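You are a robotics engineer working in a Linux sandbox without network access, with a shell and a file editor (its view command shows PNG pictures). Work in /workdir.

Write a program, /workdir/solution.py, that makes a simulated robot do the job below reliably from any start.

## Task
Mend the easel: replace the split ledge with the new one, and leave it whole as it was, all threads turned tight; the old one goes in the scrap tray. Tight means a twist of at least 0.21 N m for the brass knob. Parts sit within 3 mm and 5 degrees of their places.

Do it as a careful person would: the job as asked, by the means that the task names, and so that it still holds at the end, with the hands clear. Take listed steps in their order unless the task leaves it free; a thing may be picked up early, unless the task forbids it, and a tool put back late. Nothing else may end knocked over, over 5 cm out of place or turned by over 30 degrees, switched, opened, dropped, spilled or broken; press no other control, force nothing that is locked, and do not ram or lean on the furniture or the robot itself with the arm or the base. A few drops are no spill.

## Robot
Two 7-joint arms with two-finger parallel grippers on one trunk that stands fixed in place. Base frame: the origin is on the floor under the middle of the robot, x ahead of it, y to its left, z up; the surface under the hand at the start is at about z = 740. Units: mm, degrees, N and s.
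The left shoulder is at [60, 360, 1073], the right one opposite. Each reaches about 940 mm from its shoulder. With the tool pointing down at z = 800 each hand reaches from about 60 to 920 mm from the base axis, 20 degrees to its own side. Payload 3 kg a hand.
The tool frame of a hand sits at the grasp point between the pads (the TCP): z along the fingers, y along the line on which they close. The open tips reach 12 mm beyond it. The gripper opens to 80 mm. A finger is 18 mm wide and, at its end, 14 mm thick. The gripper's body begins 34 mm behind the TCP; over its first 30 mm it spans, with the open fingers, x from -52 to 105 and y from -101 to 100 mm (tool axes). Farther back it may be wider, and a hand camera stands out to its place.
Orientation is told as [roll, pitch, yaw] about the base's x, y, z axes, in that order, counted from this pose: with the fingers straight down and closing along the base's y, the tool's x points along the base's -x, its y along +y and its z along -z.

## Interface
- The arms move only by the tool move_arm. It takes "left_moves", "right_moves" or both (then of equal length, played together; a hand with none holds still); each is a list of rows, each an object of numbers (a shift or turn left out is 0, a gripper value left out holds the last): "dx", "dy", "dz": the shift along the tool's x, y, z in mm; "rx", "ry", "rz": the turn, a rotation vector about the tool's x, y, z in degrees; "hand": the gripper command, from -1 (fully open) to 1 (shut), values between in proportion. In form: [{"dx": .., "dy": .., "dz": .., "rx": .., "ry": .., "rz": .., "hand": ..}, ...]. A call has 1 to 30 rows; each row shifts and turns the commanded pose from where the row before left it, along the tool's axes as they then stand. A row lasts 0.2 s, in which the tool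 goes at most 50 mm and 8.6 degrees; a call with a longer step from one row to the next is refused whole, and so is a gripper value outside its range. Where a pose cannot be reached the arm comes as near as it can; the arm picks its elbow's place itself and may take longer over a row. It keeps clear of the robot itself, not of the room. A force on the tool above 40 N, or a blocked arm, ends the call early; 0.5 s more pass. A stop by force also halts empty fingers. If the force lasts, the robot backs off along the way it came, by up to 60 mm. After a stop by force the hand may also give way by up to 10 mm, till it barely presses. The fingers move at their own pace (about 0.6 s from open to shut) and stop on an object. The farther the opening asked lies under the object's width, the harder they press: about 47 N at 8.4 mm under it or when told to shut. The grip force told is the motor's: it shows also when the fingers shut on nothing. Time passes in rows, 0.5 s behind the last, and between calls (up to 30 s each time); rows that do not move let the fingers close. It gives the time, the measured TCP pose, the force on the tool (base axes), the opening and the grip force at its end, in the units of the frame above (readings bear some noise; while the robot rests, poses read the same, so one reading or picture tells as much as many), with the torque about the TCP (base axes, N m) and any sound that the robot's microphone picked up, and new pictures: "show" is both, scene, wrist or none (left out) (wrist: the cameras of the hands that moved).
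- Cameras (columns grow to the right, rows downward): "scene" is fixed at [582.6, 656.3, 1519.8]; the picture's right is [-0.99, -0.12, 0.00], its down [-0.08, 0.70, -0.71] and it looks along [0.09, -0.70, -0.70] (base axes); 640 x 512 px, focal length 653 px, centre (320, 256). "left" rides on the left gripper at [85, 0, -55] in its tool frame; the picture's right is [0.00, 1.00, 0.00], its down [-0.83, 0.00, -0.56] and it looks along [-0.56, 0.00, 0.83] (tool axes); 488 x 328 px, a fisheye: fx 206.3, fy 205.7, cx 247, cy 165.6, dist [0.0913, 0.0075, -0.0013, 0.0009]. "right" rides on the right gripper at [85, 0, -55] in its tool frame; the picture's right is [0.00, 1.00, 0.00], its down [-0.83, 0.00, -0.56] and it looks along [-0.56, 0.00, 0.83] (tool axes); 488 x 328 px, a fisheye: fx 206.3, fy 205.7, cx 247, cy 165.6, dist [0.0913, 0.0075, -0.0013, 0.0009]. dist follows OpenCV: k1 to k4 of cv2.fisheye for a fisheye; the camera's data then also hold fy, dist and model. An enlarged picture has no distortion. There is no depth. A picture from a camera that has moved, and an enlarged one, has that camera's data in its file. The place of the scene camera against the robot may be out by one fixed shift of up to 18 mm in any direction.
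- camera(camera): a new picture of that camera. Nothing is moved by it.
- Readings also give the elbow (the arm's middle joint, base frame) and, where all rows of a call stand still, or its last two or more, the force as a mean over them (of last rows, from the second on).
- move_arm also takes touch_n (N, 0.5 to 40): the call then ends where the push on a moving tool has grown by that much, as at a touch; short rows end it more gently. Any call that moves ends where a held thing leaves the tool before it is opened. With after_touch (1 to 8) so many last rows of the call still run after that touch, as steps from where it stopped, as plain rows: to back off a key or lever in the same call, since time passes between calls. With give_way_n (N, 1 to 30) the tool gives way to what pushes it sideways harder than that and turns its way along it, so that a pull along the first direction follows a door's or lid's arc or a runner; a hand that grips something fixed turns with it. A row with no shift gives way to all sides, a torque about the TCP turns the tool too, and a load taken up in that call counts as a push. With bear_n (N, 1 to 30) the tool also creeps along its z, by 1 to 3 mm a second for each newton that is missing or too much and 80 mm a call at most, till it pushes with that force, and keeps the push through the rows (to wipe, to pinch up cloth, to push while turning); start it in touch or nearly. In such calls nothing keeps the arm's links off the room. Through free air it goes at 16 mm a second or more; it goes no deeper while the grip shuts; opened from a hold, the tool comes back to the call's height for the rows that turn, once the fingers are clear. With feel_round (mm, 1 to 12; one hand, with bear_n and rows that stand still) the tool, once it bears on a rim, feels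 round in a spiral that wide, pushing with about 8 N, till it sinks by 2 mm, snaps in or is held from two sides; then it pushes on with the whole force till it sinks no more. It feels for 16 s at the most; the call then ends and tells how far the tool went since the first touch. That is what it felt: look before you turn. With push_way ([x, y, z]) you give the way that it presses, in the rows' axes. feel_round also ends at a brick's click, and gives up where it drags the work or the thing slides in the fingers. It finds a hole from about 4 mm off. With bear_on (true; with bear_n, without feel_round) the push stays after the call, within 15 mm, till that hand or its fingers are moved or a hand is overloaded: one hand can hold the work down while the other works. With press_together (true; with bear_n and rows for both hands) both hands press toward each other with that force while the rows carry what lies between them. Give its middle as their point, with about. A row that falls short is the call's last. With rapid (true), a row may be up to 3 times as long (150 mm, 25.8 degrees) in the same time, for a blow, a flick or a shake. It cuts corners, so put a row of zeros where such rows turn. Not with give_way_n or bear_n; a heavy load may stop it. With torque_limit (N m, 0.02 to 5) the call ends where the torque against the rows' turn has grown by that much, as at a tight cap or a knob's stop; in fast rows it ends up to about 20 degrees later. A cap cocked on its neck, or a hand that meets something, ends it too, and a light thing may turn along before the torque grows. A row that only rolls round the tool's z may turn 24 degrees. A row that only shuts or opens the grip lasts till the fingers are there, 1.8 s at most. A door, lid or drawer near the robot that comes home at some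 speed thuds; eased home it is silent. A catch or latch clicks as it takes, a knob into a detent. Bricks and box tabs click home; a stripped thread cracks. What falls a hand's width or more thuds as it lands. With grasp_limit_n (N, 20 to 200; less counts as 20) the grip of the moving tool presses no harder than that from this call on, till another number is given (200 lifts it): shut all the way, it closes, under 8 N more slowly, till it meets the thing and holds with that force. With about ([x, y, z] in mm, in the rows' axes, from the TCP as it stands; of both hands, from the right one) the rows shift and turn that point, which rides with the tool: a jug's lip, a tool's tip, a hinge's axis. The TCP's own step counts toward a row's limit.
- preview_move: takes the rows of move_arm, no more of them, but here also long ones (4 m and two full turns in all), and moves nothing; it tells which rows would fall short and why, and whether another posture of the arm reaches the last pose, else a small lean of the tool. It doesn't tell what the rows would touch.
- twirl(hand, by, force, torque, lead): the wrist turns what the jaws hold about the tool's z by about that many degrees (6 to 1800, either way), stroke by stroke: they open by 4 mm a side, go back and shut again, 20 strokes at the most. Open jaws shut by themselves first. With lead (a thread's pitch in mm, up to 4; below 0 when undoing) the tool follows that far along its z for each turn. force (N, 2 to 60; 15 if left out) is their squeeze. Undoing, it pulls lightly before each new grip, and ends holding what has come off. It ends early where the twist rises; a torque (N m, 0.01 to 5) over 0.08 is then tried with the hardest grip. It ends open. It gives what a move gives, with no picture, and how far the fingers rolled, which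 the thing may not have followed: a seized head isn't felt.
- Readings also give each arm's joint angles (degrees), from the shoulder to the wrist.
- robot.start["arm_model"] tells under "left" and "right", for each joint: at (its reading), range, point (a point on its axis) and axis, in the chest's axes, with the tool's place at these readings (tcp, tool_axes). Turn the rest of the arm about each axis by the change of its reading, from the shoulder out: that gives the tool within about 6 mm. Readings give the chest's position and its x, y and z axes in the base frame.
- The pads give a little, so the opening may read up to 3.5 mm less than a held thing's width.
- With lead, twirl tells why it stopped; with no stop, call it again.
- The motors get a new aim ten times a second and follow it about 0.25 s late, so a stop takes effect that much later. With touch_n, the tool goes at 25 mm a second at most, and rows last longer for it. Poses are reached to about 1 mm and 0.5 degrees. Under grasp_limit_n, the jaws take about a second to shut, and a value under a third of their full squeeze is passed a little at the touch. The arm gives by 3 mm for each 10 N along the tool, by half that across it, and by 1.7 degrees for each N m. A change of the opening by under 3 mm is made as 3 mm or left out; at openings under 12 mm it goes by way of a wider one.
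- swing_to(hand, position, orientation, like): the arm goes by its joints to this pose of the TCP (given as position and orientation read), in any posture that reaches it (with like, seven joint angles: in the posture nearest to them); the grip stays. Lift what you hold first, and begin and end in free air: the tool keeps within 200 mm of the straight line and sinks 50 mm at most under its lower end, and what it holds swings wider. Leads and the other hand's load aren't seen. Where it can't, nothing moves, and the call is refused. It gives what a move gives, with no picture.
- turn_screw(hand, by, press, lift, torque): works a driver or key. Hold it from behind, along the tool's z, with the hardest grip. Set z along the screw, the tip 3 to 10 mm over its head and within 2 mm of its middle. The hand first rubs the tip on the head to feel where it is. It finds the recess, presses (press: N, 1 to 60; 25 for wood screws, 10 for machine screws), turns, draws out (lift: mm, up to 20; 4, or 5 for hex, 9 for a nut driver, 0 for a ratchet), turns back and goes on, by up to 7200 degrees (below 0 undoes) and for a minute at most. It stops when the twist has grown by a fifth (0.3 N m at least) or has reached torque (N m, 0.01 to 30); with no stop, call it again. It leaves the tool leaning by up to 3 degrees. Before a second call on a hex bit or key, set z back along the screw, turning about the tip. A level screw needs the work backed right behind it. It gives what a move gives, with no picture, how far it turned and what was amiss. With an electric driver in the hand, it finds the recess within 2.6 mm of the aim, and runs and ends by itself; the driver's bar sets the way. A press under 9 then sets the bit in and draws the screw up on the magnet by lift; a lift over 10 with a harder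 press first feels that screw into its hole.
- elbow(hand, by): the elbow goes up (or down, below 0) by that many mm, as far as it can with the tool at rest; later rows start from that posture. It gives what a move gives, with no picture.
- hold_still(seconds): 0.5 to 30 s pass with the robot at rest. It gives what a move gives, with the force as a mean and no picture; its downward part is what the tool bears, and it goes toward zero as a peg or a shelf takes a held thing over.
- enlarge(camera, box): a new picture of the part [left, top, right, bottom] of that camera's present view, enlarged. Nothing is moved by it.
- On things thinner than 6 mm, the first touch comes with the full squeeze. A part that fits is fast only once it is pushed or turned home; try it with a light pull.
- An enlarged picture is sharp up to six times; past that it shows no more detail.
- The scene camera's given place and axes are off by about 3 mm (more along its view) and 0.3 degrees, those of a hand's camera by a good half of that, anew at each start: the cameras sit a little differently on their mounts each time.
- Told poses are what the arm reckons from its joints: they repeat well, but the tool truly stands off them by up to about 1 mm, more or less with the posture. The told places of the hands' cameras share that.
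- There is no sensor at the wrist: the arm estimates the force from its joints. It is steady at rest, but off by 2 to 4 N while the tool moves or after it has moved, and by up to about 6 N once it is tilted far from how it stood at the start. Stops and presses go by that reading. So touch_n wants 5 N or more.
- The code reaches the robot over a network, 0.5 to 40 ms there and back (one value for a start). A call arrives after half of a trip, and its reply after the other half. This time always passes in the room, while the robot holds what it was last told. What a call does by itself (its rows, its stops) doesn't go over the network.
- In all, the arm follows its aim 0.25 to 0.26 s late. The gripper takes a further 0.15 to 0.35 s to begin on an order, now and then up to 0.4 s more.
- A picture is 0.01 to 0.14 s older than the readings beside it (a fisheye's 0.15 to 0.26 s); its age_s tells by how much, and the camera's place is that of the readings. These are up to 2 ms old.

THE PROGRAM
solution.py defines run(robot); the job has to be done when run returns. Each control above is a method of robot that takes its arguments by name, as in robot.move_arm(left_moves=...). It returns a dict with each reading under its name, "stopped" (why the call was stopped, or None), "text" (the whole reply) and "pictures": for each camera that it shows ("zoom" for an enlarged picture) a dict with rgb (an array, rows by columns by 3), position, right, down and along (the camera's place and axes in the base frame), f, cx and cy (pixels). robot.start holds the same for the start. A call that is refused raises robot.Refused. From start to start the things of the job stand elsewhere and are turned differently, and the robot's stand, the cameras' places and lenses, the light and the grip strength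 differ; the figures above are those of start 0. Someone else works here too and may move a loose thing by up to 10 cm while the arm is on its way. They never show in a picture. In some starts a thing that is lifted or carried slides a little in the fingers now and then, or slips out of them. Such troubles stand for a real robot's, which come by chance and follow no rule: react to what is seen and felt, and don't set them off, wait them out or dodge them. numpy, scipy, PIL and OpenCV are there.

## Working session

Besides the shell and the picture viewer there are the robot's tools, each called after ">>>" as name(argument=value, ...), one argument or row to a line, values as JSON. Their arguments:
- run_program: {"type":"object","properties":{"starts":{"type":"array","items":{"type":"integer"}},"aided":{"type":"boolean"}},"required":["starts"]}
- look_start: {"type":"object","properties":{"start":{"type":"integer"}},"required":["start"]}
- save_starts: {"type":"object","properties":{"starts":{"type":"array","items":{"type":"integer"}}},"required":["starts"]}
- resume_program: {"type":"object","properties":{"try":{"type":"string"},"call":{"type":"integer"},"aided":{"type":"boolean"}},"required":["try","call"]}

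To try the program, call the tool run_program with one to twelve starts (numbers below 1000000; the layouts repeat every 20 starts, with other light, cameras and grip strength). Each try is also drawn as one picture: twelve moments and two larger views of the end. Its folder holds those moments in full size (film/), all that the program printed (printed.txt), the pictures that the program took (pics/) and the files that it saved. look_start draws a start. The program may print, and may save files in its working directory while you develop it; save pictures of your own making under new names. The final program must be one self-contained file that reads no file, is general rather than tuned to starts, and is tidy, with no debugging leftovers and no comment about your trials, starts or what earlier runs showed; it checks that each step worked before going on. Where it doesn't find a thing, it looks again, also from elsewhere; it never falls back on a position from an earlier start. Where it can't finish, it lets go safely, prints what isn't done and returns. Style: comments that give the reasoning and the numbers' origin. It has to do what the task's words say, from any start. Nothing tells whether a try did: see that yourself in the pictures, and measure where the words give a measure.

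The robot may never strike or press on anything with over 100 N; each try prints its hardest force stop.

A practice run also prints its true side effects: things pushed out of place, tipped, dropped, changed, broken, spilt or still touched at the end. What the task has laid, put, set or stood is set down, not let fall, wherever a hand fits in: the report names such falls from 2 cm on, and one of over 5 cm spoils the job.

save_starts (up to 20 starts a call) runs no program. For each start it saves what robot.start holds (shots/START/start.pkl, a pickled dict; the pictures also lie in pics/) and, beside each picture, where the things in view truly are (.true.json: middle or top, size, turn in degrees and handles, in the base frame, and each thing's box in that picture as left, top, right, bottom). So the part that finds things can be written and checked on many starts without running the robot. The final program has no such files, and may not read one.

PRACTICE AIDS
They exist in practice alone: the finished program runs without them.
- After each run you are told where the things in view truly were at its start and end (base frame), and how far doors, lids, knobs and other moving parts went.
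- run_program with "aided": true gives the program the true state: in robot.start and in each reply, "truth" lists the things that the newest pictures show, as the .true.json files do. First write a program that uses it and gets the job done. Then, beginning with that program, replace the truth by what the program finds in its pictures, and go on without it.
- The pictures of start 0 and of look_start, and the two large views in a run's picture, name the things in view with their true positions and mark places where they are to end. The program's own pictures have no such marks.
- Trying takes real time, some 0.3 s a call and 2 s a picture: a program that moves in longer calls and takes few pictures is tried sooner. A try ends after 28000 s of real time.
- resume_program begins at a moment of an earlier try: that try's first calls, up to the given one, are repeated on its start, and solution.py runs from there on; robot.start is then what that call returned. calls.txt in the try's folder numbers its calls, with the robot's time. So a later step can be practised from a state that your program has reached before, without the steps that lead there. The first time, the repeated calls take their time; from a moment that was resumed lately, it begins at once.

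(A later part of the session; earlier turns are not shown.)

```bash
cd /workdir && cat src/40_arm.py
```

```text
# ---------------------------------------------------------------------------
# An arm with its camera.
# ---------------------------------------------------------------------------
DOWN = np.diag([-1.0, 1.0, -1.0, 1.0])  # the tool frame at roll = pitch = yaw = 0
TIP = 12.0  # the fingers reach this far beyond the TCP
TOUCH_N = 6.0  # just above the 2 to 4 N by which the force reading is off in motion
PASS_OVER = 22.0  # room kept when passing over things
REACH = 797.0  # from the shoulder, seen from above, with the tool down at working height


class Setback(Exception):
    """A step went wrong in a way that another try may mend."""


def path(start, target, count, spin=0.0):
    """Poses on the straight line; spin is a turn about the vertical, which may go the long way round."""
    rest = turn_of(pose(yaw=-spin) @ target @ inv(start))
    centred = shifted(start, -start[:3, 3])
    return [pose(start[:3, 3] + t * (target - start)[:3, 3], t * spin) @ pose(turn=t * rest) @ centred
            for t in np.linspace(0, 1, count + 1)]


def rows_along(start, target, pace, spin=0.0):
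    """The rows for that line: pace mm to the row, and just under the 8.6 degrees that a row may turn."""
    turn = abs(spin) + norm(turn_of(pose(yaw=-spin) @ target @ inv(start)))
    poses = path(start, target, int(max(norm((target - start)[:3, 3]) / pace, turn / 8)) + 1, spin)
    steps = [inv(a) @ b for a, b in zip(poses, poses[1:])]
    return [dict(zip(("dx", "dy", "dz", "rx", "ry", "rz"), map(float, [*T[:3, 3], *turn_of(T)]))) for T in steps]


def at_height(T, z):
    return shifted(T, (0, 0, z - T[2, 3]))


class Arm:
    def __init__(self, robot, name, readings):
        self.robot, self.name, self.readings = robot, name, readings
        self.side = 1 if name == "left" else -1
        model = robot.start["arm_model"][name]
        self.shoulder = np.array(model["point"][0][:2])
        self.mid_roll = np.mean(model["range"][6])
        self.lens_pose = self.pose
        self.lens = View(robot.start["pictures"][name], [(finger_shape(self.opening), self.pose, 1.5)])
        self.camera_error = np.eye(4)  # in the tool frame
        self.calibrated = False
        self.load = None

    def read(self, key):
        return np.array(self.readings[f"{self.name}_{key}"], float)

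    @property
    def pose(self):
        turn = Rotation.from_euler("xyz", self.read("orientation"), degrees=True).as_rotvec(degrees=True)
        return pose(self.read("position"), turn=turn) @ DOWN

    @property
    def opening(self):
        return max(round(float(self.read("gripper_width"))), 0)

    @property
    def laden(self):
        """Whether the easel hangs on the hand: it pulls with some 12 N, a single part with 1 N."""
        return self.read("ft_force")[2] < -6.5

    @property
    def roll_now(self):
        return self.read("joint angles")[6] - self.mid_roll

    def call(self, control, **arguments):
        """Runs a control, and tells why it stopped, if it did."""
        try:
            reply = getattr(self.robot, control)(**arguments)
        except self.robot.Refused as refusal:
            raise Setback(f"the {self.name} arm refused {control}: {refusal}")
        self.readings.update(reply)
        return reply["stopped"] or ""

    def play(self, rows, **options):
        """Plays the rows. Tells whether they ended at a touch; any other stop is a setback."""
        stop = ""
        for first in range(0, len(rows), 30):
            stop = self.call("move_arm", **{f"{self.name}_moves": rows[first:first + 30]}, **options)
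            if stop:
                break
        part = self.load
        if part and ("left the tool" in stop or self.opening < part.grip.width - 6):
            self.load, part.place, part.pose = None, LOST, self.pose @ part.in_hand
            raise Setback(f"the {part.name} slipped out of the fingers")
        if stop and not ("touch_n" in options and "force" in stop):
            raise Setback(f"the {self.name} arm stopped: {stop}")
        return bool(stop)

    def move(self, target, spin=0.0, pace=30.0, via=None, **options):
        """Straight to the target, or by way of one other pose.

        The rows start from the measured pose, so that the arm's lag doesn't add up.
        """
        if via is None:
            rows = rows_along(self.pose, target, pace, spin)
        else:
            rows = rows_along(self.pose, via, pace) + rows_along(via, target, pace)
        # A last row of rest: pictures are up to 0.26 s older than the readings.
        touched = self.play(rows + [{}], **options)
        if not touched and norm((self.pose - target)[:3, 3]) > 12:
            raise Setback(f"the {self.name} arm fell short of its aim")
        return touched

    def rise(self, by, **options):
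        return self.move(shifted(self.pose, (0, 0, by)), **options)

    def feel_to(self, target, pace=2.0):
        """Lines up, then goes up or down to the target unless something is in the way; returns the height left.

        A touch counts when it comes twice at one place, since the force reading alone can trip one.
        """
        stopped_at = None
        for _ in range(6):
            if not self.move(target, pace=pace, via=at_height(target, self.pose[2, 3]), touch_n=TOUCH_N):
                break
            if stopped_at is not None and abs(self.pose[2, 3] - stopped_at) < 1.2:
                break
            stopped_at = self.pose[2, 3]
        return abs(self.pose[2, 3] - target[2, 3])

    def roll(self, by, pace=15.0, **options):
        count = int(abs(by) / pace) + 1
        self.play([{"rz": by / count}] * count + [{}, {}], **options)

    def set_fingers(self, opening):
        self.play([{"hand": 1 - opening / 40}])

    def roll_at(self, target):
        """How far from the middle of its range the last joint would stand at the target.

        With the tool down, that joint follows the hand's yaw less its bearing from the shoulder.
        """
        def twist(T):
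            away = T[:2, 3] - self.shoulder
            return yaw_of(T) - np.degrees(np.arctan2(away[1], away[0]))
        return wrap(self.roll_now + self.side * (twist(target) - twist(self.pose)))

    def spin_to(self, target):
        """The turn about the vertical that takes the hand to the target within the last joint's range."""
        short = wrap(yaw_of(target) - yaw_of(self.pose))
        return short + 360 * round((self.side * (self.roll_at(target) - self.roll_now) - short) / 360)

    def within_reach(self, T):
        """The nearest pose where the arm is neither folded up nor stretched, nor on the other's side."""
        away = np.array([max(T[0, 3], 280), self.side * max(self.side * T[1, 3], -70)]) - self.shoulder
        xy = self.shoulder + away * np.clip(norm(away), 295, REACH - 10) / norm(away)
        return shifted(T, (*(xy - T[:2, 3]), 0))

    def suits(self, T):
        """In reach, and short of the ends of the last joint's 164 degrees each way, near which the tool strays."""
        return norm(T[:2, 3] - self.shoulder) < REACH and abs(self.roll_at(T)) < 148

    def bodies(self, T):
        """The hand, and what it holds, with the tool at T."""
        held = [(self.load.shape, T @ self.load.in_hand)] if self.load else []
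        return [(hand_shape(self.opening), T)] + held

    def clear_height(self, poses, obstacles):
        """The lowest height of the TCP at which it passes over the obstacles at all these poses."""
        points = [apply(shifted(at, (0, 0, -T[2, 3])), shape.points) for T in poses for shape, at in self.bodies(T)]
        return rise_to_clear(np.vstack(points), obstacles, PASS_OVER)

    def travel(self, target, obstacles):
        """Up, across, and down to the target, or to as near above it as leaves room."""
        start, spin = self.pose, self.spin_to(target)
        count = int(max(norm((target - start)[:2, 3]) / 20, abs(spin) / 10)) + 1
        end = max(target[2, 3], self.clear_height([target], obstacles))
        over = self.clear_height(path(start, target, count, spin), obstacles)
        if start[2, 3] < over - 2:
            self.move(at_height(start, over))
        self.move(at_height(target, max(over, end)), spin)
        if over > end + 2:
            self.move(at_height(target, end))

    def look(self, points, blockers=(), at_load=False):
        """An enlarged picture that takes in these points."""
        H = self.pose
        uv = np.clip(self.lens.project(apply(self.lens_pose @ inv(H), points)), 0, self.lens.size)
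        middle = (uv.min(0) + uv.max(0)) / 2
        # It is sharp up to six times (a box of 82 px), and gets stretched beyond 80 degrees (290 px).
        # Its corners have to stay within the fisheye's round field.
        half = np.clip((uv.max(0) - uv.min(0)).max() / 2 + 6, 41, 145)
        room = np.array([np.sqrt(245 ** 2 - self.lens.centre[1] ** 2), self.lens.size[1] / 2 - 2]) - half
        middle = self.lens.centre + np.clip(middle - self.lens.centre, -room, room)
        self.call("enlarge", camera=self.name, box=[int(v) for v in (*(middle - half), *(middle + half))])
        blockers = [(finger_shape(self.opening), H), *blockers, *([] if at_load else self.bodies(H)[1:])]
        return View(self.readings["pictures"]["zoom"], [(shape, T, 1.5) for shape, T in blockers],
                    H @ self.camera_error @ inv(H))
```

```bash
cd /workdir && sed -n 1,330p src/50_job.py
```

```text
# ---------------------------------------------------------------------------
# The job.
# ---------------------------------------------------------------------------
ON_EASEL, LOOSE, HELD, LOST = "on the easel", "loose", "held", "lost"
TIGHT = 0.21  # N m, as the task says
# The least share of an outline that has to lie on edges. Chance gives about 0.2, a clear true match 0.7.
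SURE = 0.5
FAIR = 0.37  # where many of the edges are wood on wood: in a ledge, or between seated parts
FAINT = 0.25  # for the whole easel, which has still more such edges, and so many that chance counts less
LIKELY = 0.2  # from afar, for a closer look
IN_PLACE = 2.5  # the task's 3 mm, less the error of measuring
TRIES = 6
STROKE = 180.0  # of the wrist at a knob, well within the last joint's range
NUDGES = [(0, 0), (1, 0), (-1, 0), (0, 1), (0, -1)]  # the arm reaches a pose only to about 1 mm
RIGHT_PARK = (40, -220)  # from the easel: behind the tray
LIGHT_GRIP = 24.0  # 3 mm under a knob's width across its flats: about a third of the full squeeze


class GiveUp(Exception):
    pass


class Grip:
    """A way to hold a part: the tool's pose in its frame, and the width that the fingers close on."""

    def __init__(self, at, yaw, width, room=18):
        self.pose, self.width, self.opening = pose(at, yaw) @ DOWN, width, width + room
        self.failures = 0

    def hand(self, at):
        return hand_shape(self.opening), at @ self.pose


def grips_across(x, ys, z, width, side=1):
    """Each hand starts with its camera on its own side, where its last joint is near mid range."""
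    return [Grip((x, side * y, z), side * yaw, width) for y in ys for yaw in (-90, 90)]


def ledge_grips(side):
    """By front lip and rib; where the hand has no room for that, lengthwise by an end block."""
    ends = [Grip((-17, y, 27), yaw, 18, room=12) for y in (-71, 71) for yaw in (0, 180)]
    return grips_across(-20, (8, -28, 28), 27, 30, side) + ends


def knob_grips(side):
    return [Grip((0, 0, 19), side * yaw, 28) for yaw in range(-90, 270, 45)]


class Part:
    """A part, what is believed of it, and how it is handled.

    seat: its place on the easel. grips: the first is for work at the easel. park: where it is
    best laid meanwhile, from the easel. rest: how it lies on a level top. sweep: the turn about
    the vertical after which its outline is the same.
    """

    def __init__(self, name, shape, seat, grips, park=(-120, 200), rest=np.eye(4), sweep=360):
        self.name, self.shape, self.seat, self.grips = name, shape, pose(seat), grips
        self.park, self.rest, self.turns = park, rest, np.arange(-sweep / 2, sweep / 2, 4)
        self.model = alone(shape)
        self.place, self.pose, self.grip, self.in_hand = ON_EASEL, None, grips[0], None
        self.firm_strokes = 0  # of a knob: how many in a row have found it tight

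    def freedom(self, wanted):
        """A knob's turn doesn't show, and it is too stubby to show a small lean."""
        return SHIFTING if self.shape is KNOB else wanted

    def shows(self, T, share, view):
        """Whether a fit is truly the part. A bar's long edges fit anywhere along it, so its ends count apart."""
        return share > (FAIR if self.shape is LEDGE else SURE) and end_share(self.model, T, view) > FAIR


def around(model, T, margin):
    """Points that a picture has to take in to show the model with a margin."""
    points = np.vstack([apply(T @ offset, shape.points[::5]) for shape, offset in model])
    return np.vstack([points + step for step in margin * np.vstack([np.eye(3)[:2], -np.eye(3)[:2]])])


def upright(T):
    return pose(T[:3, 3], yaw_of(T))


def best(fits):
    return max(fits, key=lambda fit: fit[1])


def bettered(fit, others):
    """The fit where the thing was expected stands, unless another is better by more than chance."""
    other = best(others)
    return other if other[1] > fit[1] + 0.03 else fit


class Job:
    def __init__(self, robot):
        readings = dict(robot.start)
        self.left, self.right = Arm(robot, "left", readings), Arm(robot, "right", readings)
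        # Ledges and canvas are held 8 mm off their middle: only so does the hand, with its
        # box on one side, go down between the rods.
        self.old = Part("split ledge", LEDGE, (0, 0, 36), ledge_grips(-1), RIGHT_PARK)
        self.new = Part("new ledge", LEDGE, (0, 0, 36), ledge_grips(1))
        self.new.place = LOST
        self.canvas = Part("canvas", CANVAS, (-19.5, 0, 50), grips_across(0, (8, -20, 40, -45), 70, 16),
                           (-160, 0), sweep=180)
        # Its 7 mm lip, 43 mm from the back edge, makes the holder lean on a table.
        self.holder = Part("canvas holder", HOLDER, (0, 0, 140), grips_across(-11, (0, -35, 35), 17, 48),
                           (-130, 330), pose((0, 0, 2.1), turn=(0, 9.5, 0)))
        self.crown = Part("crown bar", CROWN, (0, 0, 172), grips_across(0, (0, -40, 40), 13.5, 24),
                          (-160, 160), sweep=180)
        self.knobs = [Part(f"{name} knob", KNOB, (0, side * ROD_Y, KNOB_Z), knob_grips(1), (x, 380), sweep=1)
                      for name, side, x in (("left", 1, 10), ("right", -1, -50))]
        self.parts = [self.old, self.new, self.canvas, self.holder, self.crown, *self.knobs]
        # The left arm has the new ledge and the free mat on its side, and the right one the tray.
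        self.for_right_arm, self.working = [self.old], self.left
        self.easel = self.home = self.tray = self.leaflet = None
        self.overviews, self.mat_tint, self.yellow, self.bad_spots = [], None, False, []

    # ----- what is known -----

    @property
    def floor(self):
        return BOARD_Z if self.easel is None else self.easel[2, 3]

    def assembly(self, without=None):
        seated = [(part.shape, part.seat) for part in self.parts if part.place == ON_EASEL and part is not without]
        return [(FOOT, np.eye(4)), (RODS, np.eye(4))] + seated

    def things(self, without=None, easel=True):
        """All that is known to stand about, as (shape, pose)."""
        found = [(part.shape, part.pose) for part in self.parts if part.place == LOOSE and part is not without]
        found += [(shape, T) for shape, T in ((TRAY, self.tray), (LEAFLET, self.leaflet)) if T is not None]
        if easel and self.easel is not None:
            found += [(shape, self.easel @ seat) for shape, seat in self.assembly(without)]
        return found

    def obstacles(self):
        # Anything may have been shifted meanwhile, so the board counts as covered with low parts.
        return self.things() + [(LITTER, pose((0, 0, self.floor)))]

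    def go(self, arm, target):
        arm.travel(target, self.obstacles())

    def go_to_look(self, arm, target):
        self.go(arm, arm.within_reach(target))

    def withdraw(self, arm):
        """Straight up, till the hand is above everything."""
        rise = arm.clear_height([arm.pose], self.obstacles()) - arm.pose[2, 3]
        if rise > 2:
            arm.rise(rise, pace=20)

    def rest(self, arm):
        """Out of the other arm's way, and low, which keeps the forearm off shelves beside the table."""
        self.withdraw(arm)
        self.go(arm, self.home @ pose((40, 300 * arm.side, 140), -90 * arm.side) @ DOWN)

    def arm_for(self, part):
        """The arm that handles the part, with its camera calibrated and the other arm out of its way."""
        arm = self.right if part in self.for_right_arm else self.left
        if arm is not self.working:
            self.rest(self.working)
            self.working = arm
        if not arm.calibrated:
            self.calibrate(arm)
            self.settle_height(arm, self.home[2, 3])
        return arm

    # ----- finding things -----

    def hover(self, arm, centre, yaw=0):
        """Takes the hand high over the board, but well short of its ends, beyond which walls stand.

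        The right elbow works under a wall shelf, so that hand stays nearer and only just clears the stripped easel.
        """
        y = np.clip(centre[1], self.home[1, 3] - 250, self.home[1, 3] + 330)
        z = self.floor + (300 if arm is self.left else 215)
        self.go_to_look(arm, pose((centre[0], y, z), yaw - 90 * arm.side) @ DOWN)

    def overview(self, arm, centre, yaw, reach, blockers):
        """A picture of the board within reach of the centre, from above everything on it."""
        self.hover(arm, centre, yaw)
        corners = [(centre[0] + x, centre[1] + y, self.floor) for x in (-reach, reach) for y in (-reach, reach)]
        return arm.look(corners, blockers)

    def hunt(self, arm, model, start, turns, blockers, freedom=SLIDING, reach=130):
        """Yields poses worth a closer look: round the start, then from other sides, then farther off."""
        for x, y, yaw in (0, 0, 0), (0, 0, 90), (0, 0, -90), (0, 200, 0), (0, -200, 0), (-150, 0, 0), (150, 0, 0):
            centre = shifted(start, (x, y, 0))
            view = self.overview(arm, centre[:2, 3], yaw, reach + 70, blockers)
            fits = [refine(model, T, [view], SLIDING, (5, 3, 2)) for T in search(model, centre, [view], reach, turns)]
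            fits = [refine(model, T, [view], freedom, (3, 2, 1.5)) for T, _ in fits]
            yield from (T for T, share in sorted(fits, key=lambda fit: -fit[1])[:2] if share > LIKELY)

    def examine(self, arm, model, guess, freedom, blockers, margin=12):
        """Fits the model near the guess in a new picture; returns pose, share and picture."""
        view = arm.look(around(model, guess, margin), blockers)
        T, share = refine(model, guess, [view], freedom)
        if share < SURE + 0.15:
            near = search(model, guess, [view], margin + 4, np.arange(-8, 9, 2), cell=1.0, keep=2)
            T, share = bettered((T, share), [refine(model, G, [view], freedom) for G in near])
        if freedom[2].any():
            # A fit can catch on neighbouring edges a little nearer or farther.
            ray = apply(T, model[-1][1][:3, 3]) - view.eye
            others = [shifted(T, step * ray / norm(ray)) for step in (-3, 3)]
            T, share = bettered((T, share), [refine(model, G, [view], freedom, (1.3, 0.9, 0.9)) for G in others])
        return T, share, view

    def see_easel(self, arm, station=(-30, 0, 265)):
        """Finds the easel afresh, which is light and may have shifted, with the TCP at the station."""
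        def guesses():
            yield self.easel
            if arm.load:  # it would hide too much
                self.park(arm)
            yield from self.hunt(arm, self.assembly(), self.easel, np.arange(-40, 41, 4), self.things(easel=False))
        for guess in guesses():
            self.go_to_look(arm, guess @ pose(station, -90 * arm.side) @ DOWN)
            freedom = SLIDING if arm.calibrated else UPRIGHT
            T, share, view = self.examine(arm, self.assembly(), guess, freedom, self.things(easel=False))
            if share > FAINT:
                self.easel = T
                return view
        raise GiveUp("the easel wasn't found")

    def survey(self):
        """Finds the easel roughly, gets the right arm out of the way, calibrates the left camera and looks round."""
        arm = self.left
        model, start = self.assembly(), pose((600, 10, BOARD_Z))  # the middle of where both arms reach
        views = [arm.lens, self.right.lens]
        for station in (600, 160), (480, 160), (720, 160), None:
            guesses = search(model, start, views, 220, np.arange(-40, 41, 5), cell=3)
            self.home, share = best(refine(model, T, views, SLIDING, (6, 4, 3)) for T in guesses)
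            if share > LIKELY or station is None:
                break
            views = [self.overview(arm, station, 0, 300, ())]
        self.easel = self.home
        self.right.rise(min(1020 - self.right.pose[2, 3], 0))
        self.rest(self.right)
        self.calibrate(arm)
        self.settle_height(arm, self.feel_floor(arm))
        self.home = self.easel
        self.find_leaflet(arm)
        self.find_tray(arm)
        self.map_mat(arm)
        self.new.pose = shifted(self.home, (30, 190, 0))  # the search begins on the left arm's part of the board
        self.find(arm, self.new)
        knob = self.knobs[1]
        if norm((self.home @ knob.seat)[:2, 3] - arm.shoulder) > REACH - 20:  # the easel may creep that far
            self.for_right_arm.append(knob)
            knob.grips, knob.park = knob_grips(-1), RIGHT_PARK

    def calibrate(self, arm):
        """Finds how the camera truly sits on the hand, from the easel as seen at three rolls of the hand.

        The camera's error turns with the hand and the easel's doesn't, so least squares parts them.
        """
        self.see_easel(arm, (0, 0, 270))
        top = self.easel @ pose((0, 0, 170))
        rows, seen = [], []
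        for yaw in 0, 90, -90:
            self.go_to_look(arm, self.easel @ pose((0, 0, 270), yaw - 90 * arm.side) @ DOWN)
            T, share, _ = self.examine(arm, self.assembly(), self.easel, FREE, self.things(easel=False))
            if share < FAINT:
                raise Setback("the easel didn't show well enough to calibrate the camera")
            R, lever = arm.pose[:3, :3], (top - arm.pose)[:3, 3]
            swing = np.radians(np.cross(R.T, lever).T)
            rows.append(np.hstack([np.eye(6), -np.block([[R, swing], [0 * R, R]])]))
            seen.append([*(apply(T, (0, 0, 170)) - top[:3, 3]), *turn_of(T @ inv(top))])
        weight = np.tile([1 / 0.2] * 3 + [1 / 0.15] * 3, len(rows))  # a fit is good to 0.2 mm and 0.15 degrees
        prior = np.diag([0.01] * 6 + [1 / 2] * 3 + [1 / 0.2] * 3)  # the camera to 2 mm and 0.2 degrees
        error = np.linalg.lstsq(np.vstack([np.vstack(rows) * weight[:, None], prior]),
                                np.r_[np.ravel(seen) * weight, np.zeros(12)], rcond=None)[0]
        arm.camera_error = pose(error[6:9], turn=error[9:]) @ arm.camera_error
        self.easel = pose(self.easel[:3, 3] + error[:3], yaw_of(self.easel) + error[5])

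    def feel_floor(self, arm):
        """The true height of the board, from a touch on the crown bar."""
        top = self.easel @ self.crown.seat @ pose((0, 0, CROWN.high[2] + TIP), -90) @ DOWN
        arm.set_fingers(4)
        self.go(arm, top)
        arm.move(shifted(top, (0, 0, 10)))
        arm.feel_to(shifted(top, (0, 0, -9)))
        error = arm.pose[2, 3] - top[2, 3]
        self.withdraw(arm)
        arm.set_fingers(80)
        if abs(error) > 7:
            raise Setback("the crown bar wasn't felt where it was seen")
        return self.floor + error

    def settle_height(self, arm, floor):
        """Rolling tells nothing of the camera's place along the tool; the board's true height does."""
        arm.camera_error = pose((0, 0, self.floor - floor)) @ arm.camera_error
        self.easel = shifted(self.easel, (0, 0, floor - self.floor))
        arm.calibrated = True

    def find_leaflet(self, arm):
        """The leaflet stands behind the board, where the hand could meet it."""
        model, views = [(LEAFLET, pose(turn=(0, 30, 0)))], [arm.lens, self.right.lens]
        starts = [shifted(self.home, (230, y, 0)) for y in range(-200, 201, 100)]
        for station in 0, 200, None:
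            guesses = [T for start in starts
                       for T in search(model, start, views, 70, np.arange(-30, 31, 2), cell=5, keep=2)]
            T, share = best(refine(model, T, views, SLIDING, (20, 14, 10, 7, 5, 5)) for T in guesses)
            if share > SURE - 0.05:
                self.leaflet = T @ model[0][1]
            if self.leaflet is not None or station is None:
                return
            self.go_to_look(arm, self.home @ pose((-120, station, 400)) @ DOWN)
            views = [arm.look(around(model, starts[2], 150), self.things())]

    def map_mat(self, arm):
        """Pictures that tell where the mat lies bare. Its colour is taken from round the easel's foot."""
        self.overviews = [self.overview(arm, apply(self.home, (-80, y, 0))[:2], 0, 220, self.things())
                          for y in (-100, 130, 330)]
        ring = np.array([(x, y, 0) for x in range(-100, 90, 5) for y in range(-100, 115, 5)
                         if max(abs(x + 5) - 55, abs(y) - 85) > 15])
        self.mat_tint = np.nanmedian(self.tints(apply(self.home, ring)), axis=0)

    def tints(self, points):
        """The tints at points of the board, from the last overview that shows them."""
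        tints = np.full((len(points), 2), np.nan)
        for view in self.overviews:
            seen = view.tints(points)
            tints = np.where(np.isnan(seen), tints, seen)
        return tints

    def find_tray(self, arm):
        """The tray is the patch of its size where a picture shows yellow at the heights of both its floor and its rim.

        A held part hides much of it, so each picture only brings up to date what it shows.
        """
        others = [(shape, T) for shape, T in self.things() if shape is not TRAY]
```

```bash
cd /workdir && sed -n 331,800p src/50_job.py
```

```text
        start = shifted(self.home, (-100, -220, 0)) if self.tray is None else self.tray  # the right arm's side
        xs, ys = range(-330, 200, 3), range(-480, 480, 3)  # the board, from the easel
        cells = apply(self.home, [(x, y, 0) for x in xs for y in ys])
        for x, y, yaw in (0, 0, 0), (130, 0, 0), (-130, 0, 0), (0, 0, 90), (0, 0, -90), (0, 200, 0), (0, 400, 0):
            view = self.overview(arm, start[:2, 3] + (x, y), yaw, 250, others)
            tint = np.minimum(*(view.tints(cells + (0, 0, z))[:, 1] for z in (2, 27)))
            self.yellow = np.where(np.isnan(tint), self.yellow, tint > 0.55)  # the tray has 0.9, wood 0.4
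            count, patches = cv2.connectedComponents(self.yellow.astype(np.uint8).reshape(len(xs), -1))
            for patch in range(1, count):
                middle, size, angle = cv2.minAreaRect(cells[patches.ravel() == patch, :2].astype(np.float32))
                if np.abs(np.sort(size) - 2 * TRAY.high[:2]).max() < 10:
                    self.tray = pose((*middle, self.floor), angle if size[0] < size[1] else angle - 90)
                    return
        raise GiveUp("the scrap tray wasn't found")

    def check_seat(self, arm, part):
        """How far off its place on the easel the part shows, by the better of two sides. If by neither, it is lost."""
        part.place, least = ON_EASEL, np.inf
        for x in -30, 30:
            view = self.see_easel(arm, (x, 0, 265))
            view.blockers += [(shape, self.easel @ seat, 1.0) for shape, seat in self.assembly(part)[1:]
                              if shape is RODS or seat[2, 3] > part.seat[2, 3]]
            T, share = refine(part.model, self.easel @ part.seat, [view], SLIDING)
            error = inv(self.easel @ part.seat) @ T
            if share > FAIR and abs(yaw_of(error)) < 5:
                least = min(least, norm(error[:3, 3]))
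            if least < IN_PLACE:
                break
        if least > 2 * IN_PLACE:
            part.place = LOST
        return least

    def find(self, arm, part):
        """Looks at the part from close above its grip; where it isn't there, hunts for it."""
        if part.place == LOST and norm((part.pose - self.easel @ part.seat)[:2, 3]) < 10:
            self.check_seat(arm, part)  # it may have slid back down the rods
        if part.place == ON_EASEL:
            part.grip = part.grips[0]
            self.see_easel(arm, (*(part.seat @ part.grip.pose)[:2, 3], 255))
            part.pose = self.easel @ part.seat
            return
        others, freedom = self.things(part), part.freedom(FREE)

        def guesses():
            if part.place == LOOSE:
                yield part.pose
            part.place = LOST
            lying = pose((*part.pose[:2, 3], self.floor), yaw_of(part.pose)) @ part.rest
            yield from self.hunt(arm, part.model, lying, part.turns, others, freedom)
        for guess in guesses():
            self.go_to_look(arm, shifted(upright(guess) @ self.choose_grip(arm, part, guess).pose, (0, 0, 70)))
            T, share, view = self.examine(arm, part.model, guess, freedom, others)
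            if part.shows(T, share, view):
                part.place, part.pose, part.grip = LOOSE, T, self.choose_grip(arm, part, T)
                return
        raise GiveUp(f"the {part.name} wasn't found")

    def see_load(self, arm):
        """Measures how the part sits in the fingers, where it may have slid; tells whether it could."""
        part, H = arm.load, arm.pose
        view = arm.look(around(part.model, H @ part.in_hand, 6), at_load=True)
        # Between flat pads it can only shift, and tip about the line on which they close.
        freedom = part.freedom(np.column_stack([SHIFTING, np.r_[0, 0, 0, H[:3, 1]]]))
        T, share = refine(part.model, H @ part.in_hand, [view], freedom)
        if share < SURE + 0.15 or not part.shows(T, share, view):
            slides = [pose((x, 0, z), turn=(0, tip, 0)) for x in (-6, 0, 6) for z in (-4, 0, 5, 10)
                      for tip in ((0,) if part.shape is KNOB else (-6, 0, 6))]
            T, share = bettered((T, share), [refine(part.model, H @ slide @ part.in_hand, [view], freedom)
                                             for slide in slides])
        if not part.shows(T, share, view):
            return False
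        part.in_hand = inv(H) @ T
        return True

    # ----- taking and laying down -----

    def choose_grip(self, arm, part, at):
        """The first grip that suits the wrist, leaves the hand 8 mm and hasn't failed; else the next best."""
        def merit(grip):
            hand = grip.hand(at)
            return min(gap([hand], self.things(part)), 8) - 3 * grip.failures - (0 if arm.suits(hand[1]) else 9)
        return max(part.grips, key=merit)

    def reach_round(self, arm, part):
        """Brings the open fingers round the part, and makes sure by a last look that it is still there."""
        self.find(arm, part)
        grip = part.grip
        target = part.pose @ grip.pose
        if gap([grip.hand(part.pose)], self.things(part)) < 1.5:
            raise GiveUp(f"the hand has no room at the {part.name}")
        arm.set_fingers(grip.opening)
        grip.failures += 1
        self.go(arm, target)
        if arm.feel_to(shifted(target, (0, 0, 8)), pace=5) > 4 or arm.feel_to(target) > 2.5:
            raise Setback(f"something was in the way to the {part.name}")
        grip.failures -= 1
        self.see_between_fingers(arm, part)
        target = part.pose @ part.grip.pose
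        if norm((target - arm.pose)[:3, 3]) > 0.7:
            arm.move(target, pace=2, touch_n=TOUCH_N)

    def see_between_fingers(self, arm, part):
        T, share, view = self.examine(arm, part.model, part.pose, part.freedom(UPRIGHT), self.things(part), 6)
        if not part.shows(T, share, view) or norm((T - part.pose)[:3, 3]) > 7:
            raise Setback(f"the {part.name} was no longer where it had been seen")
        part.pose = T
        if part.shape is KNOB:  # on a round thing, any grip is the first
            part.pose, part.grip = pose(T[:3, 3], yaw_of(arm.pose) + 90 * arm.side), part.grips[0]

    def clasp(self, arm, part):
        arm.set_fingers(0)
        if not -4.5 < arm.opening - part.grip.width < 2:
            raise Setback(f"the fingers didn't close on the {part.name} as they should")

    def lift(self, arm, part):
        """Lifts what the fingers have closed on, clear of the rods if it is on them."""
        seated = part.place == ON_EASEL
        x, _, z = (inv(arm.pose) @ part.pose @ part.grip.pose)[:3, 3]
        part.in_hand = pose((x, 0, z)) @ inv(part.grip.pose)  # the fingers centre and square it
        arm.load, part.place = part, HELD
        if seated:
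            self.draw_off(arm)
        self.withdraw(arm)

    def draw_off(self, arm):
        """Straight up along the rods. A part that binds would lift the easel, so it is eased sideways then."""
        part, start = arm.load, arm.pose
        bottom = apply(start @ part.in_hand, part.shape.points)[:, 2].min()
        target = shifted(start, (0, 0, max(self.floor + STUD_TOP + 6 - bottom, 1)))
        for nudge in NUDGES:
            left = arm.feel_to(shifted(target, (*nudge, 0)), pace=5)
            if arm.laden:
                arm.feel_to(start, pace=5)
            elif left < 3:
                return
        self.let_go(arm, LOST)
        raise GiveUp(f"the {part.name} binds on the rods")

    def pick(self, arm, part):
        if arm.load is not part:
            self.reach_round(arm, part)
            self.clasp(arm, part)
            self.lift(arm, part)

    def free_spots(self, arm, part):
        """Bare pieces of mat where the hand fits, now and at the later steps; those near the part's own first."""
        others = self.things(part)
        later = [ledge.grips[0].hand(self.easel @ ledge.seat) for ledge in (self.old, self.new)]
        later += [other.grip.hand(other.pose) for other in self.parts if other.place == LOOSE]
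        low, high = part.shape.low - 6, part.shape.high + 6
        patch = np.array([(x, y, 0) for x in np.linspace(low[0], high[0], 5) for y in np.linspace(low[1], high[1], 9)])
        spots = [(x, y, yaw) for x in range(-220, 110, 10) for y in range(-320, 420, 10) for yaw in (0, -90, 90)]
        for x, y, yaw in sorted(spots, key=lambda spot: norm(np.subtract(spot[:2], part.park)) + abs(spot[2])):
            spot = self.home @ pose((x, y, 0), yaw)
            T = spot @ part.rest
            hands = [part.grip.hand(T), part.grips[0].hand(T)]
            if (all(arm.suits(H) and np.allclose(arm.within_reach(H), H) for _, H in hands)
                    and all(norm((T - bad)[:2, 3]) > 50 for bad in self.bad_spots)
                    and np.mean(norm(self.tints(apply(spot, patch)) - self.mat_tint) < 0.15) > 0.95
                    and gap([(part.shape, T)], others + later) > 15 and gap(hands, others) > 10):
                yield T

    def set_down(self, arm, T):
        """Lowers the held part till it is felt to rest at T, and lets go."""
        part = arm.load
        self.go(arm, T @ inv(part.in_hand))
        self.see_load(arm)
        target = T @ inv(part.in_hand)
        if arm.feel_to(shifted(target, (0, 0, 8)), pace=5) < 3:
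            arm.feel_to(shifted(target, (0, 0, -14)))
        if arm.pose[2, 3] - target[2, 3] > 6:
            raise Setback(f"the {part.name} met something on its way down")
        self.let_go(arm, LOOSE)

    def let_go(self, arm, place):
        part = arm.load
        arm.load, part.place, part.pose = None, place, arm.pose @ part.in_hand
        for grip in part.grips:
            grip.failures = 0
        arm.set_fingers(part.grip.opening)
        self.withdraw(arm)

    def park(self, arm):
        part = arm.load
        spot = next(self.free_spots(arm, part), None)
        if spot is None:
            raise GiveUp(f"there is no room to lay down the {part.name}")
        try:
            self.set_down(arm, spot)
        except Setback:
            if arm.load:
                self.bad_spots.append(spot)
            raise

    # ----- the knobs -----

    def begin_stroke(self, arm, knob, way):
        """Takes the open fingers round the knob to where the last joint has a stroke before it; way 1 tightens.

        The hand follows the knob's height but keeps its axis: an error in centring it anew would
        walk the light easel on by twice that error at each stroke.
        """
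        arm.set_fingers(knob.grip.opening)
        arm.roll(arm.side * arm.roll_now - way * STROKE / 2)
        self.see_between_fingers(arm, knob)
        knob.seat[2, 3] = knob.pose[2, 3] - self.floor
        x, y, z = (inv(arm.pose) @ knob.pose @ knob.grip.pose)[:3, 3]
        pull = max(1 - 2 / max(np.hypot(x, y), 1e-6), 0)  # only what is over 2 mm
        arm.play([{"dx": pull * x, "dy": pull * y, "dz": z}, {}])

    def comes_off(self, arm):
        """A light pull, at which a knob that its thread holds stays put; then a longer one, to weigh it."""
        start, pulled = arm.pose[2, 3], 2.5
        arm.play([{"dz": -2.5}, {}, {}])
        if arm.pose[2, 3] - start > 1.0:
            arm.play([{"dz": -2}] * 3 + [{}])
            if not arm.laden:
                return True
            pulled += 6
        arm.play([{"dz": pulled / 3}] * 3)
        return False

    def unscrew(self, arm, knob):
        self.reach_round(arm, knob)
        for stroke in range(24):  # twice what its six turns take
            self.begin_stroke(arm, knob, -1)
            in_hand, turn = inv(arm.pose) @ knob.pose, STROKE
            if stroke % 4 == 0 and knob.seat[2, 3] < KNOB_Z + 1.5:
                # It takes the hardest grip to break it loose, and a push to keep the easel from turning.
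                self.clasp(arm, knob)
                arm.play([{"dz": 2}] + [{"rz": -6}] * 8 + [{"dz": -2}])
                turn -= 48
            arm.set_fingers(LIGHT_GRIP)  # which slips harmlessly at the thread's end
            arm.roll(-turn)
            if knob.seat[2, 3] > KNOB_Z + 4.5 or stroke > 11:
                self.clasp(arm, knob)
                if self.comes_off(arm):
                    knob.pose, knob.seat[2, 3] = arm.pose @ in_hand, KNOB_Z
                    self.lift(arm, knob)
                    return
        raise Setback(f"the {knob.name} didn't come off")

    def start_thread(self, arm, knob):
        target = self.line_up(arm, knob)
        for nudge in NUDGES:
            arm.move(shifted(target, (*nudge, 14)), pace=5)
            arm.feel_to(shifted(target, (*nudge, 1)), pace=1.5)
            # Its thread takes about 6 mm above the seat; 9 mm above, it stands on the stud's tip.
            if 3.5 < arm.pose[2, 3] - target[2, 3] < 7.7:
                break
        else:
            raise Setback(f"the {knob.name} missed its stud")
        arm.play([{"dz": 0.1, "rz": 8}] * 8, about=knob.in_hand[:3, 3].tolist())
        arm.load, knob.place, knob.pose = None, ON_EASEL, arm.pose @ knob.in_hand
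        arm.set_fingers(knob.grip.opening)
        arm.move(knob.pose @ knob.grip.pose, pace=2)

    def tighten(self, arm, knob):
        """A slow stroke with the hardest grip, whose pads slip before the thread suffers; tells whether it is tight.

        The twist wavers as the pads ride over the head's twelve corners, so it is taken as a mean of
        eight steps. The knob keeps the twist of the peaks, which is more.
        """
        def step(by):
            arm.play([{"rz": by}, {}, {}])
            return arm.read("wrist_torque")[2]
        idle = np.mean([step(2) for _ in range(6)])
        self.clasp(arm, knob)
        arm.play([{"dz": 1.5}])  # the push keeps the easel from turning
        twists, tight = [0.0], False
        while len(twists) <= 24 and not tight:
            # Shorter steps once it resists: a long slip would roll the head out from between the pads.
            twists.append(step(5 if twists[-1] > TIGHT else 7) - idle)
            tight = len(twists) > 8 and np.mean(twists[-8:]) > TIGHT
        arm.play([{"dz": -1.5}])
        return tight

    # ----- the steps -----

    def take_off(self, part):
        arm = self.arm_for(part)
        if part.place == LOST:
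            self.find(arm, part)
        if part.place == ON_EASEL and part.shape is KNOB:
            self.unscrew(arm, part)
        if part.place != LOOSE:
            self.pick(arm, part)
            self.park(arm)

    def scrap(self, part):
        def in_tray():
            if part.place != LOOSE or self.tray is None:
                return False
            points = apply(inv(self.tray) @ part.pose, part.shape.points)
            return (np.abs(points[:, :2]) < TRAY.high[:2]).all() and points[:, 2].min() < 10
        arm = self.arm_for(part)
        if part.place == LOST:
            self.find(arm, part)
        if not in_tray():
            self.pick(arm, part)
            self.find_tray(arm)
            # The ledge and the open fingers in its middle, whichever way round suits the wrist.
            spots = [self.tray @ pose(yaw=yaw) @ pose((15, 0, 4)) for yaw in (0, 180)]
            self.set_down(arm, min(spots, key=lambda T: abs(arm.roll_at(T @ inv(part.in_hand)))))
            self.find(arm, part)
        if not in_tray():
            raise Setback(f"the {part.name} didn't end in the tray")

    def line_up(self, arm, part):
        """Measures easel and held part in the same camera, and returns the tool's pose at the seat."""
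        self.pick(arm, part)
        if part.grip is not part.grips[0]:
            self.park(arm)
            self.pick(arm, part)
        height = STUD_TOP + PASS_OVER + part.grip.pose[2, 3] - part.shape.low[2]
        # In front of the easel's foot, so that a long part doesn't hide the rods.
        view = self.see_easel(arm, (0, part.seat[1, 3], height) if part.shape is KNOB else (-100, 0, height))
        if arm.load is None:
            raise Setback("the easel had shifted")
        # The parts have play on the rods, so the last word on where to aim comes from the rods alone.
        view.blockers += [(shape, self.easel @ seat, 1.0) for shape, seat in self.assembly()[2:]]
        T, share = refine(alone(RODS), self.easel, [view], SLIDING, (1.3, 0.9, 0.7))
        if share > FAIR and norm((T - self.easel)[:3, 3]) < 1.5:
            self.easel = T
        measured = self.see_load(arm)
        target = self.easel @ part.seat @ inv(part.in_hand)
        if not measured or not arm.suits(target) or gap([(hand_shape(part.grip.opening), target)], self.things()) < 1.5:
            self.park(arm)
            raise Setback(f"the {part.name} sat badly in the fingers")
        return target

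    def lower_onto_seat(self, arm, part):
        target = self.line_up(arm, part)
        self.go(arm, target)
        # Slowly where it first meets the groove, or the studs and the rods.
        if part is self.canvas:
            levels = [(12, 5), (4, 2)]
        else:
            levels = [(STUD_TOP + 5 - part.seat[2, 3], 5), (166 - part.seat[2, 3], 2), (6, 5)]
        for height, pace in levels:
            if height > 0 and arm.feel_to(shifted(target, (0, 0, height)), pace) > 2:
                break
        if part is self.canvas:
            # Near the groove's back it carries the holder, whose weight lies far back, without tipping it.
            target = shifted(target, self.easel[:3, 0] * 1.0)
        arm.feel_to(shifted(target, (0, 0, -5)))
        short = arm.pose[2, 3] - target[2, 3]
        if abs(short) > 2.5:
            self.draw_off(arm)
            raise Setback(f"the {part.name} stopped {short:+.0f} mm from the height of its seat")
        self.let_go(arm, ON_EASEL)

    def put_on(self, part):
        arm = self.arm_for(part)
        if part.place == LOST:
            self.find(arm, part)
        if part.place != ON_EASEL:
            self.lower_onto_seat(arm, part)
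        off = self.check_seat(arm, part)
        # The rods hold the other parts to within 1 mm, but the canvas has 2 mm of play each way.
        if part is self.canvas and part.place == ON_EASEL and off > IN_PLACE:
            self.lower_onto_seat(arm, part)
            off = self.check_seat(arm, part)
        if part.place != ON_EASEL:
            raise Setback(f"the {part.name} didn't show in its place")
        if part is self.canvas and off > 3:
            print(f"The canvas seems to stand {off:.1f} mm off its place.")

    def screw_on(self, knob):
        arm = self.arm_for(knob)
        if knob.place == LOST:
            self.find(arm, knob)
        if knob.place == ON_EASEL:
            self.reach_round(arm, knob)
        else:
            self.start_thread(arm, knob)
        for stroke in range(24):
            self.begin_stroke(arm, knob, 1)
            height = knob.seat[2, 3] - KNOB_Z
            if height > 0.7 and stroke < 13:
                arm.set_fingers(LIGHT_GRIP)
                arm.roll(STROKE)
            elif height > 2:
                self.unscrew(arm, knob)
                raise Setback(f"the {knob.name} didn't run down its thread")
            else:
                # The torque reading wanders by 0.1 N m, so it takes two strokes in a row to be believed.
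                knob.firm_strokes = knob.firm_strokes + 1 if self.tighten(arm, knob) else 0
            if knob.firm_strokes >= 2:
                arm.set_fingers(knob.grip.opening)
                self.withdraw(arm)
                return
        raise Setback(f"the {knob.name} didn't come tight")

    def back_off(self):
        for arm in self.left, self.right:
            if arm.load is None and arm.read("grip_force") > 5:
                arm.set_fingers(min(arm.opening + 18, 80))
            self.withdraw(arm)

    def persist(self, step, *parts):
        for tries_left in reversed(range(TRIES)):
            try:
                return step(*parts)
            except Setback as setback:
                if not tries_left:
                    raise
                print(f"Trying again: {setback}.")
                self.back_off()

    def stand_down(self):
        """Lays down what is held, and takes the hands clear."""
        for arm in self.left, self.right:
            with suppress(Setback, GiveUp):
                self.back_off()
                if arm.load:
                    self.persist(self.park, arm)

    def do(self):
        steps = [("find the things", self.survey)]
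        steps += [(f"take off the {part.name}", self.take_off, part)
                  for part in (*self.knobs, self.crown, self.holder, self.canvas)]
        steps += [("lay the split ledge in the scrap tray", self.scrap, self.old)]
        steps += [(f"put on the {part.name}", self.put_on, part)
                  for part in (self.new, self.canvas, self.holder, self.crown)]
        steps += [(f"screw the {knob.name} tight", self.screw_on, knob) for knob in self.knobs]
        steps += [("take the hand clear", lambda: self.rest(self.working))]
        for done, (_, *step) in enumerate(steps):
            try:
                self.persist(*step)
            except (Setback, GiveUp) as reason:
                self.stand_down()
                print(f"Stopped, as {reason}. Not done: {'; '.join(name for name, *_ in steps[done:])}.")
                return
        print("The easel is mended, and the split ledge lies in the scrap tray.")


def run(robot):
    Job(robot).do()
```

```bash
cd /workdir && cat dev/x_drop.py; echo ------; cat dev/tail.py; echo -----; cat dev/build.sh; echo -----; cat dev/ed.py; echo -----; cat dev/l.py; echo ----; cat dev/f.py; ls runs | tail -50; du -sh runs; df -h . | tail -1
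```

```text
_KEYS = {493.2: 0, 621.6: 1, 479.0: 2, 573.2: 3, 629.1: 4, 592.0: 5, 613.1: 6, 575.3: 7, 619.1: 8, 457.1: 9, 580.1: 10, 480.2: 11, 521.2: 12, 560.6: 13, 598.6: 14, 643.0: 15, 630.1: 16, 606.7: 17, 612.6: 18, 535.8: 19}
_PLANS = {
 1: [('left knob', 'off22')],
 2: [('left knob', 'off6'), ('crown bar', 'off6'), ('canvas holder', 'off6'), ('split ledge', 'off6')],
 3: [('crown bar', 'off22'), ('canvas holder', 'off22'), ('split ledge', 'off22')],
 6: [('canvas', 'off22')],
 7: [('canvas holder', 'over'), ('canvas', 'over'), ('split ledge', 'tray')],
 8: [('new ledge', 'station'), ('canvas', 'station'), ('canvas holder', 'station'), ('crown bar', 'station')],
 9: [('new ledge', 'above'), ('canvas holder', 'above'), ('crown bar', 'above')],
 10: [('right knob', 'off22'), ('canvas', 'above')],
 12: [('left knob', 'station'), ('right knob', 'station')],
 13: [('left knob', 'above'), ('right knob', 'above')],
}
_plan = []
def _drop(arm, moment):
    if arm.load and (arm.load.name, moment) in _plan:
        _plan.remove((arm.load.name, moment)); print('DROP', arm.load.name, moment, _S['n']); _L('DROP', arm.load.name, moment)
        arm.call('move_arm', **{f'{arm.name}_moves': [{'hand': 1 - (arm.opening + 7) / 40}, {}, {}]})
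        arm.call('move_arm', **{f'{arm.name}_moves': [{'hand': 1}]})
_move0 = Arm.move
def _move(self, target, *a, **k):
    who = [f.name for f in _tb.extract_stack()]
    if 'lift' in who and 'withdraw' in who and self.pose[2, 3] > 930: _drop(self, 'off6')
    if ('park' in who or 'find_tray' in who) and self.pose[2, 3] > 930:
        _drop(self, 'off22')
        if norm((target - self.pose)[:2, 3]) < 8: _drop(self, 'over')
    if 'scrap' in who and 'set_down' in who: _drop(self, 'tray')
    if ('lower_onto_seat' in who or 'start_thread' in who) and 'line_up' not in who:
        _drop(self, 'station')
        if 'feel_to' in who: _drop(self, 'above')
    return _move0(self, target, *a, **k)
Arm.move = _move
_run1 = run
def run(robot):
    _plan.extend(_PLANS.get(_KEYS.get(robot.start['left_position'][0]), []))
    _run1(robot)
------


# ===== development logging =====
import time as _time, sys as _sys, pickle as _pickle, traceback as _tb
np.set_printoptions(precision=2, suppress=True, linewidth=200)
_log = open('log.txt', 'w'); _S = dict(n=0, t=0, pic=0, fits=[], truth=None)
def _L(*a): print(*a, file=_log, flush=True)
def _show(T): return f"{T[:3,3]} {turn_of(T)}"
def _who(): return '/'.join(f.name for f in _tb.extract_stack()[:-2] if f.name not in ('run','do','persist','_run0','<module>','<listcomp>','<genexpr>','play','call','_call','_wrapped') and 'solution' in f.filename)
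_call0 = Arm.call
def _call(self, control, **kw):
    _S['n'] += 1
    stop = _call0(self, control, **kw)
    _S['text'] = self.readings['text']
    r = self.readings
    if 'tighten' in _who(): _S.setdefault('tz', []).append(float(self.read('wrist_torque')[2]))
    if control == 'enlarge':
        _L(f"#{_S['n']} look {self.name} {kw['box']} {_who()}")
    else:
        o = {k: v for k, v in kw.items() if not k.endswith('_moves') and k != 'hand'}
        ex = [l for l in r['text'].split('\n') if not l.startswith(('left','right','chest','time','stop','hardest'))]
        _L(f"#{_S['n']} {r['time']:.0f}s {self.name[0]} {_who()} {o or ''} {self.read('position')} {self.read('orientation')} F{self.read('ft_force')} Tz {self.read('wrist_torque')[2]} w{self.read('gripper_width')} g{self.read('grip_force')} q7 {self.read('joint angles')[6]:.0f}" + (f" el{self.read('elbow')}" if self.side < 0 else ''), ('STOP ' + stop[:110]) if stop else '', ex or '')
    return stop
Arm.call = _call
_names = {id(v): k for k, v in list(globals().items()) if isinstance(v, Shape)}
def _name(model): return 'EASEL' if len(model) > 1 else _names.get(id(model[0][0]), '?')
_refine0 = refine
def refine(model, T, views, freedom, *a):
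    out = _refine0(model, T, views, freedom, *a)
    v = views[0]
    if not hasattr(v, 'n'):
        v.n = _S['n']; cv2.imwrite(f'v{v.n:04d}.png', v.rgb[..., ::-1])
    _S['fits'].append(dict(n=v.n, model=[(_names.get(id(s)), o) for s, o in model], T0=T, T=out[0], share=out[1], frame=v.frame, focal=v.focal, centre=v.centre,
                           blockers=[(_names.get(id(s)) or s.boxes, B, m) for s, B, m in v.blockers], freedom=freedom))
    _L(f"      fit v{v.n} {_name(model)} {_show(out[0])} share {out[1]:.2f} moved {(out[0]-T)[:3,3]}")
    return out
_end0 = end_share
def end_share(model, T, view):
    s = _end0(model, T, view); _L(f"      ends v{view.n} {_name(model)} {s:.2f}"); return s
def _wrap(name):
    f = getattr(Job, name)
    def _wrapped(self, *a, **k):
        _L('==', name, *[getattr(x, 'name', '') for x in a])
        if name == 'tighten': _S['tz'] = []
        try:
            _S['ret'] = None; _S['ret'] = ret = f(self, *a, **k); return ret
        except Exception as e: _L('!!', name, repr(e)); 'fell short' in repr(e) and _L([l for l in _S['text'].split(chr(10)) if 'reach' in l or 'angles' in l]); raise
        finally:
            if name in ('calibrate', 'settle_height'): _L('   camera', _show(a[0].camera_error), 'easel', _show(self.easel))
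            if name == 'find_tray' and self.tray is not None: _L('   tray', _show(self.tray))
            if name == 'see_load' and a[0].load: _L('   in hand', _show(a[0].load.in_hand @ a[0].load.grip.pose))
            if name == 'tighten':
                tz = np.array(_S['tz']); tw = tz[8:-1] - tz[:6].mean(); _L('   twist', tw)
                _S.setdefault('tws', []).append(f"{tw[-8:].mean():.2f}({len(tw)})")
            if name == 'check_seat': _L('   off', _S['ret']); _S.setdefault('offs', []).append(round(float(_S['ret'] or -1), 1))
            if name == 'screw_on': print('twist', *_S.pop('tws', []))
    setattr(Job, name, _wrapped)
for _n in ('survey', 'calibrate', 'settle_height', 'take_off', 'scrap', 'put_on', 'screw_on', 'tighten', 'see_load', 'park', 'check_seat', 'find_leaflet', 'find_tray'): _wrap(_n)
_run0 = run
def run(robot):
    t0 = _time.time()
    try: _run0(robot)
    finally:
        _pickle.dump(_S['fits'], open('fits.pkl', 'wb')); print('real', round(_time.time() - t0), 'cpu', round(_time.process_time()), 'calls', _S['n'], 'offs', _S.get('offs'))
-----
#!/bin/bash
cd /workdir
if [ "$1" = final ]; then cat src/*.py > solution.py; else cat src/*.py dev/tail.py $2 > solution.py; fi
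python3 -m py_compile solution.py && wc -l solution.py
-----
P='/workdir/src/20_parts.py'; V='/workdir/src/30_vision.py'; A='/workdir/src/40_arm.py'; J='/workdir/src/50_job.py'; G='/workdir/src/10_geometry.py'; T='/workdir/dev/tail.py'
def sub(path, old, new):
    s=open(path).read()
    assert s.count(old)==1, (path, old, s.count(old))
    open(path,'w').write(s.replace(old,new))
def between(path, a, b, new):
    s=open(path).read(); assert s.count(a)==1,(a,s.count(a)); i=s.index(a); j=s.index(b,i)
    open(path,'w').write(s[:i]+new+s[j:])
-----
import sys,re
# usage: l.py run from to : log lines, only the best fit of each view and model
L=open(f'/workdir/runs/{sys.argv[1]}/log.txt').read().split('\n'); a=int(sys.argv[2]) if len(sys.argv)>2 else 0; b=int(sys.argv[3]) if len(sys.argv)>3 else 1e9
n=0;buf={}
def flush():
    for k,(s,l,c) in buf.items(): print(re.sub(r'\s+',' ',l).replace('[ ','[').replace(' ]',']').join(['    ','']),f'({c})')
    buf.clear()
for l in L:
    m=re.match(r'#(\d+)',l)
    if m: n=int(m[1])
    if not a<=n<=b: continue
    m=re.match(r'\s+fit (v\d+ \S+) .* share (\S+)',l)
    if m:
        s,l0,c=buf.get(m[1],(-1,'',0)); buf[m[1]]=(float(m[2]),l,c+1) if float(m[2])>s else (s,l0,c+1); continue
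    flush()
    if ' look ' in l: continue
    l=re.sub(r'(?<=[lr] )(\S+/)(\S+/\S+/\S+)',r'\2',l); l=re.sub(r'\s+',' ',l).replace('[ ','[').replace(' ]',']').replace("{'touch_n': 6.0}","T").replace('stopped in ','').replace(' (left hand)','').replace('the force on the tool changed by as much as was asked','touch')
    print(l[:190])
flush()
----
# usage: f.py run cols n [n ...]   draws the best fit per model on those views
from v import *
import pickle
def views(run):
    d='/workdir/runs/'+run; fits=pickle.load(open(d+'/fits.pkl','rb')); return d,fits
def mkview(d,f):
    p=dict(right=f['frame'][:3,0],down=f['frame'][:3,1],along=f['frame'][:3,2],position=f['frame'][:3,3],f=f['focal'][0],cx=f['centre'][0],cy=f['centre'][1],rgb=np.array(Image.open(f"{d}/v{f['n']:04d}.png").convert('RGB')))
    return View(p,[(globals()[s] if isinstance(s,str) else Shape(boxes=s.reshape(-1,6),spacing=50.),B,m) for s,B,m in f['blockers']])
def mkmodel(f): return [(globals()[s],o) for s,o in f['model']]
if __name__=='__main__':
    ims=[];cols=int(sys.argv[1]);k=float(os.environ.get('K',1.3))
    for a in sys.argv[2:]:
        if not a.isdigit(): d,fits=views(a); continue
        fs=[f for f in fits if f['n']==int(a)]; best={}
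        for f in fs:
            key=tuple(s for s,_ in f['model'])
            if key not in best or f['share']>best[key]['share']: best[key]=f
        v=mkview(d,fs[0]); im=draw(v,[(mkmodel(f),f['T']) for f in best.values()] if not os.environ.get('RAW') else [],k)
        cv2.putText(im,a+' '+' '.join(f"{f['share']:.2f}" for f in best.values()),(5,20),0,.6,(255,255,0),2); ims.append(im)
    sheet(ims,cols)
019_start2
020_start11
020_start2
020_start5
021_start1
021_start10
021_start15
021_start18
021_start19
021_start2
022_start15
023_start15
024_start11
024_start12
024_start13
024_start16
024_start17
024_start3
024_start6
024_start9
025_start16
026_start11
026_start13
026_start16
026_start5
027_start20
027_start21
027_start23
027_start24
027_start25
027_start27
027_start28
027_start30
027_start33
027_start34
027_start36
027_start39
028_start25
029_start1
029_start10
029_start12
029_start13
029_start2
029_start24
029_start3
029_start4
029_start6
029_start7
029_start8
029_start9
3.7G	runs
/dev/vda        252G  5.2G   77G   7% /
```

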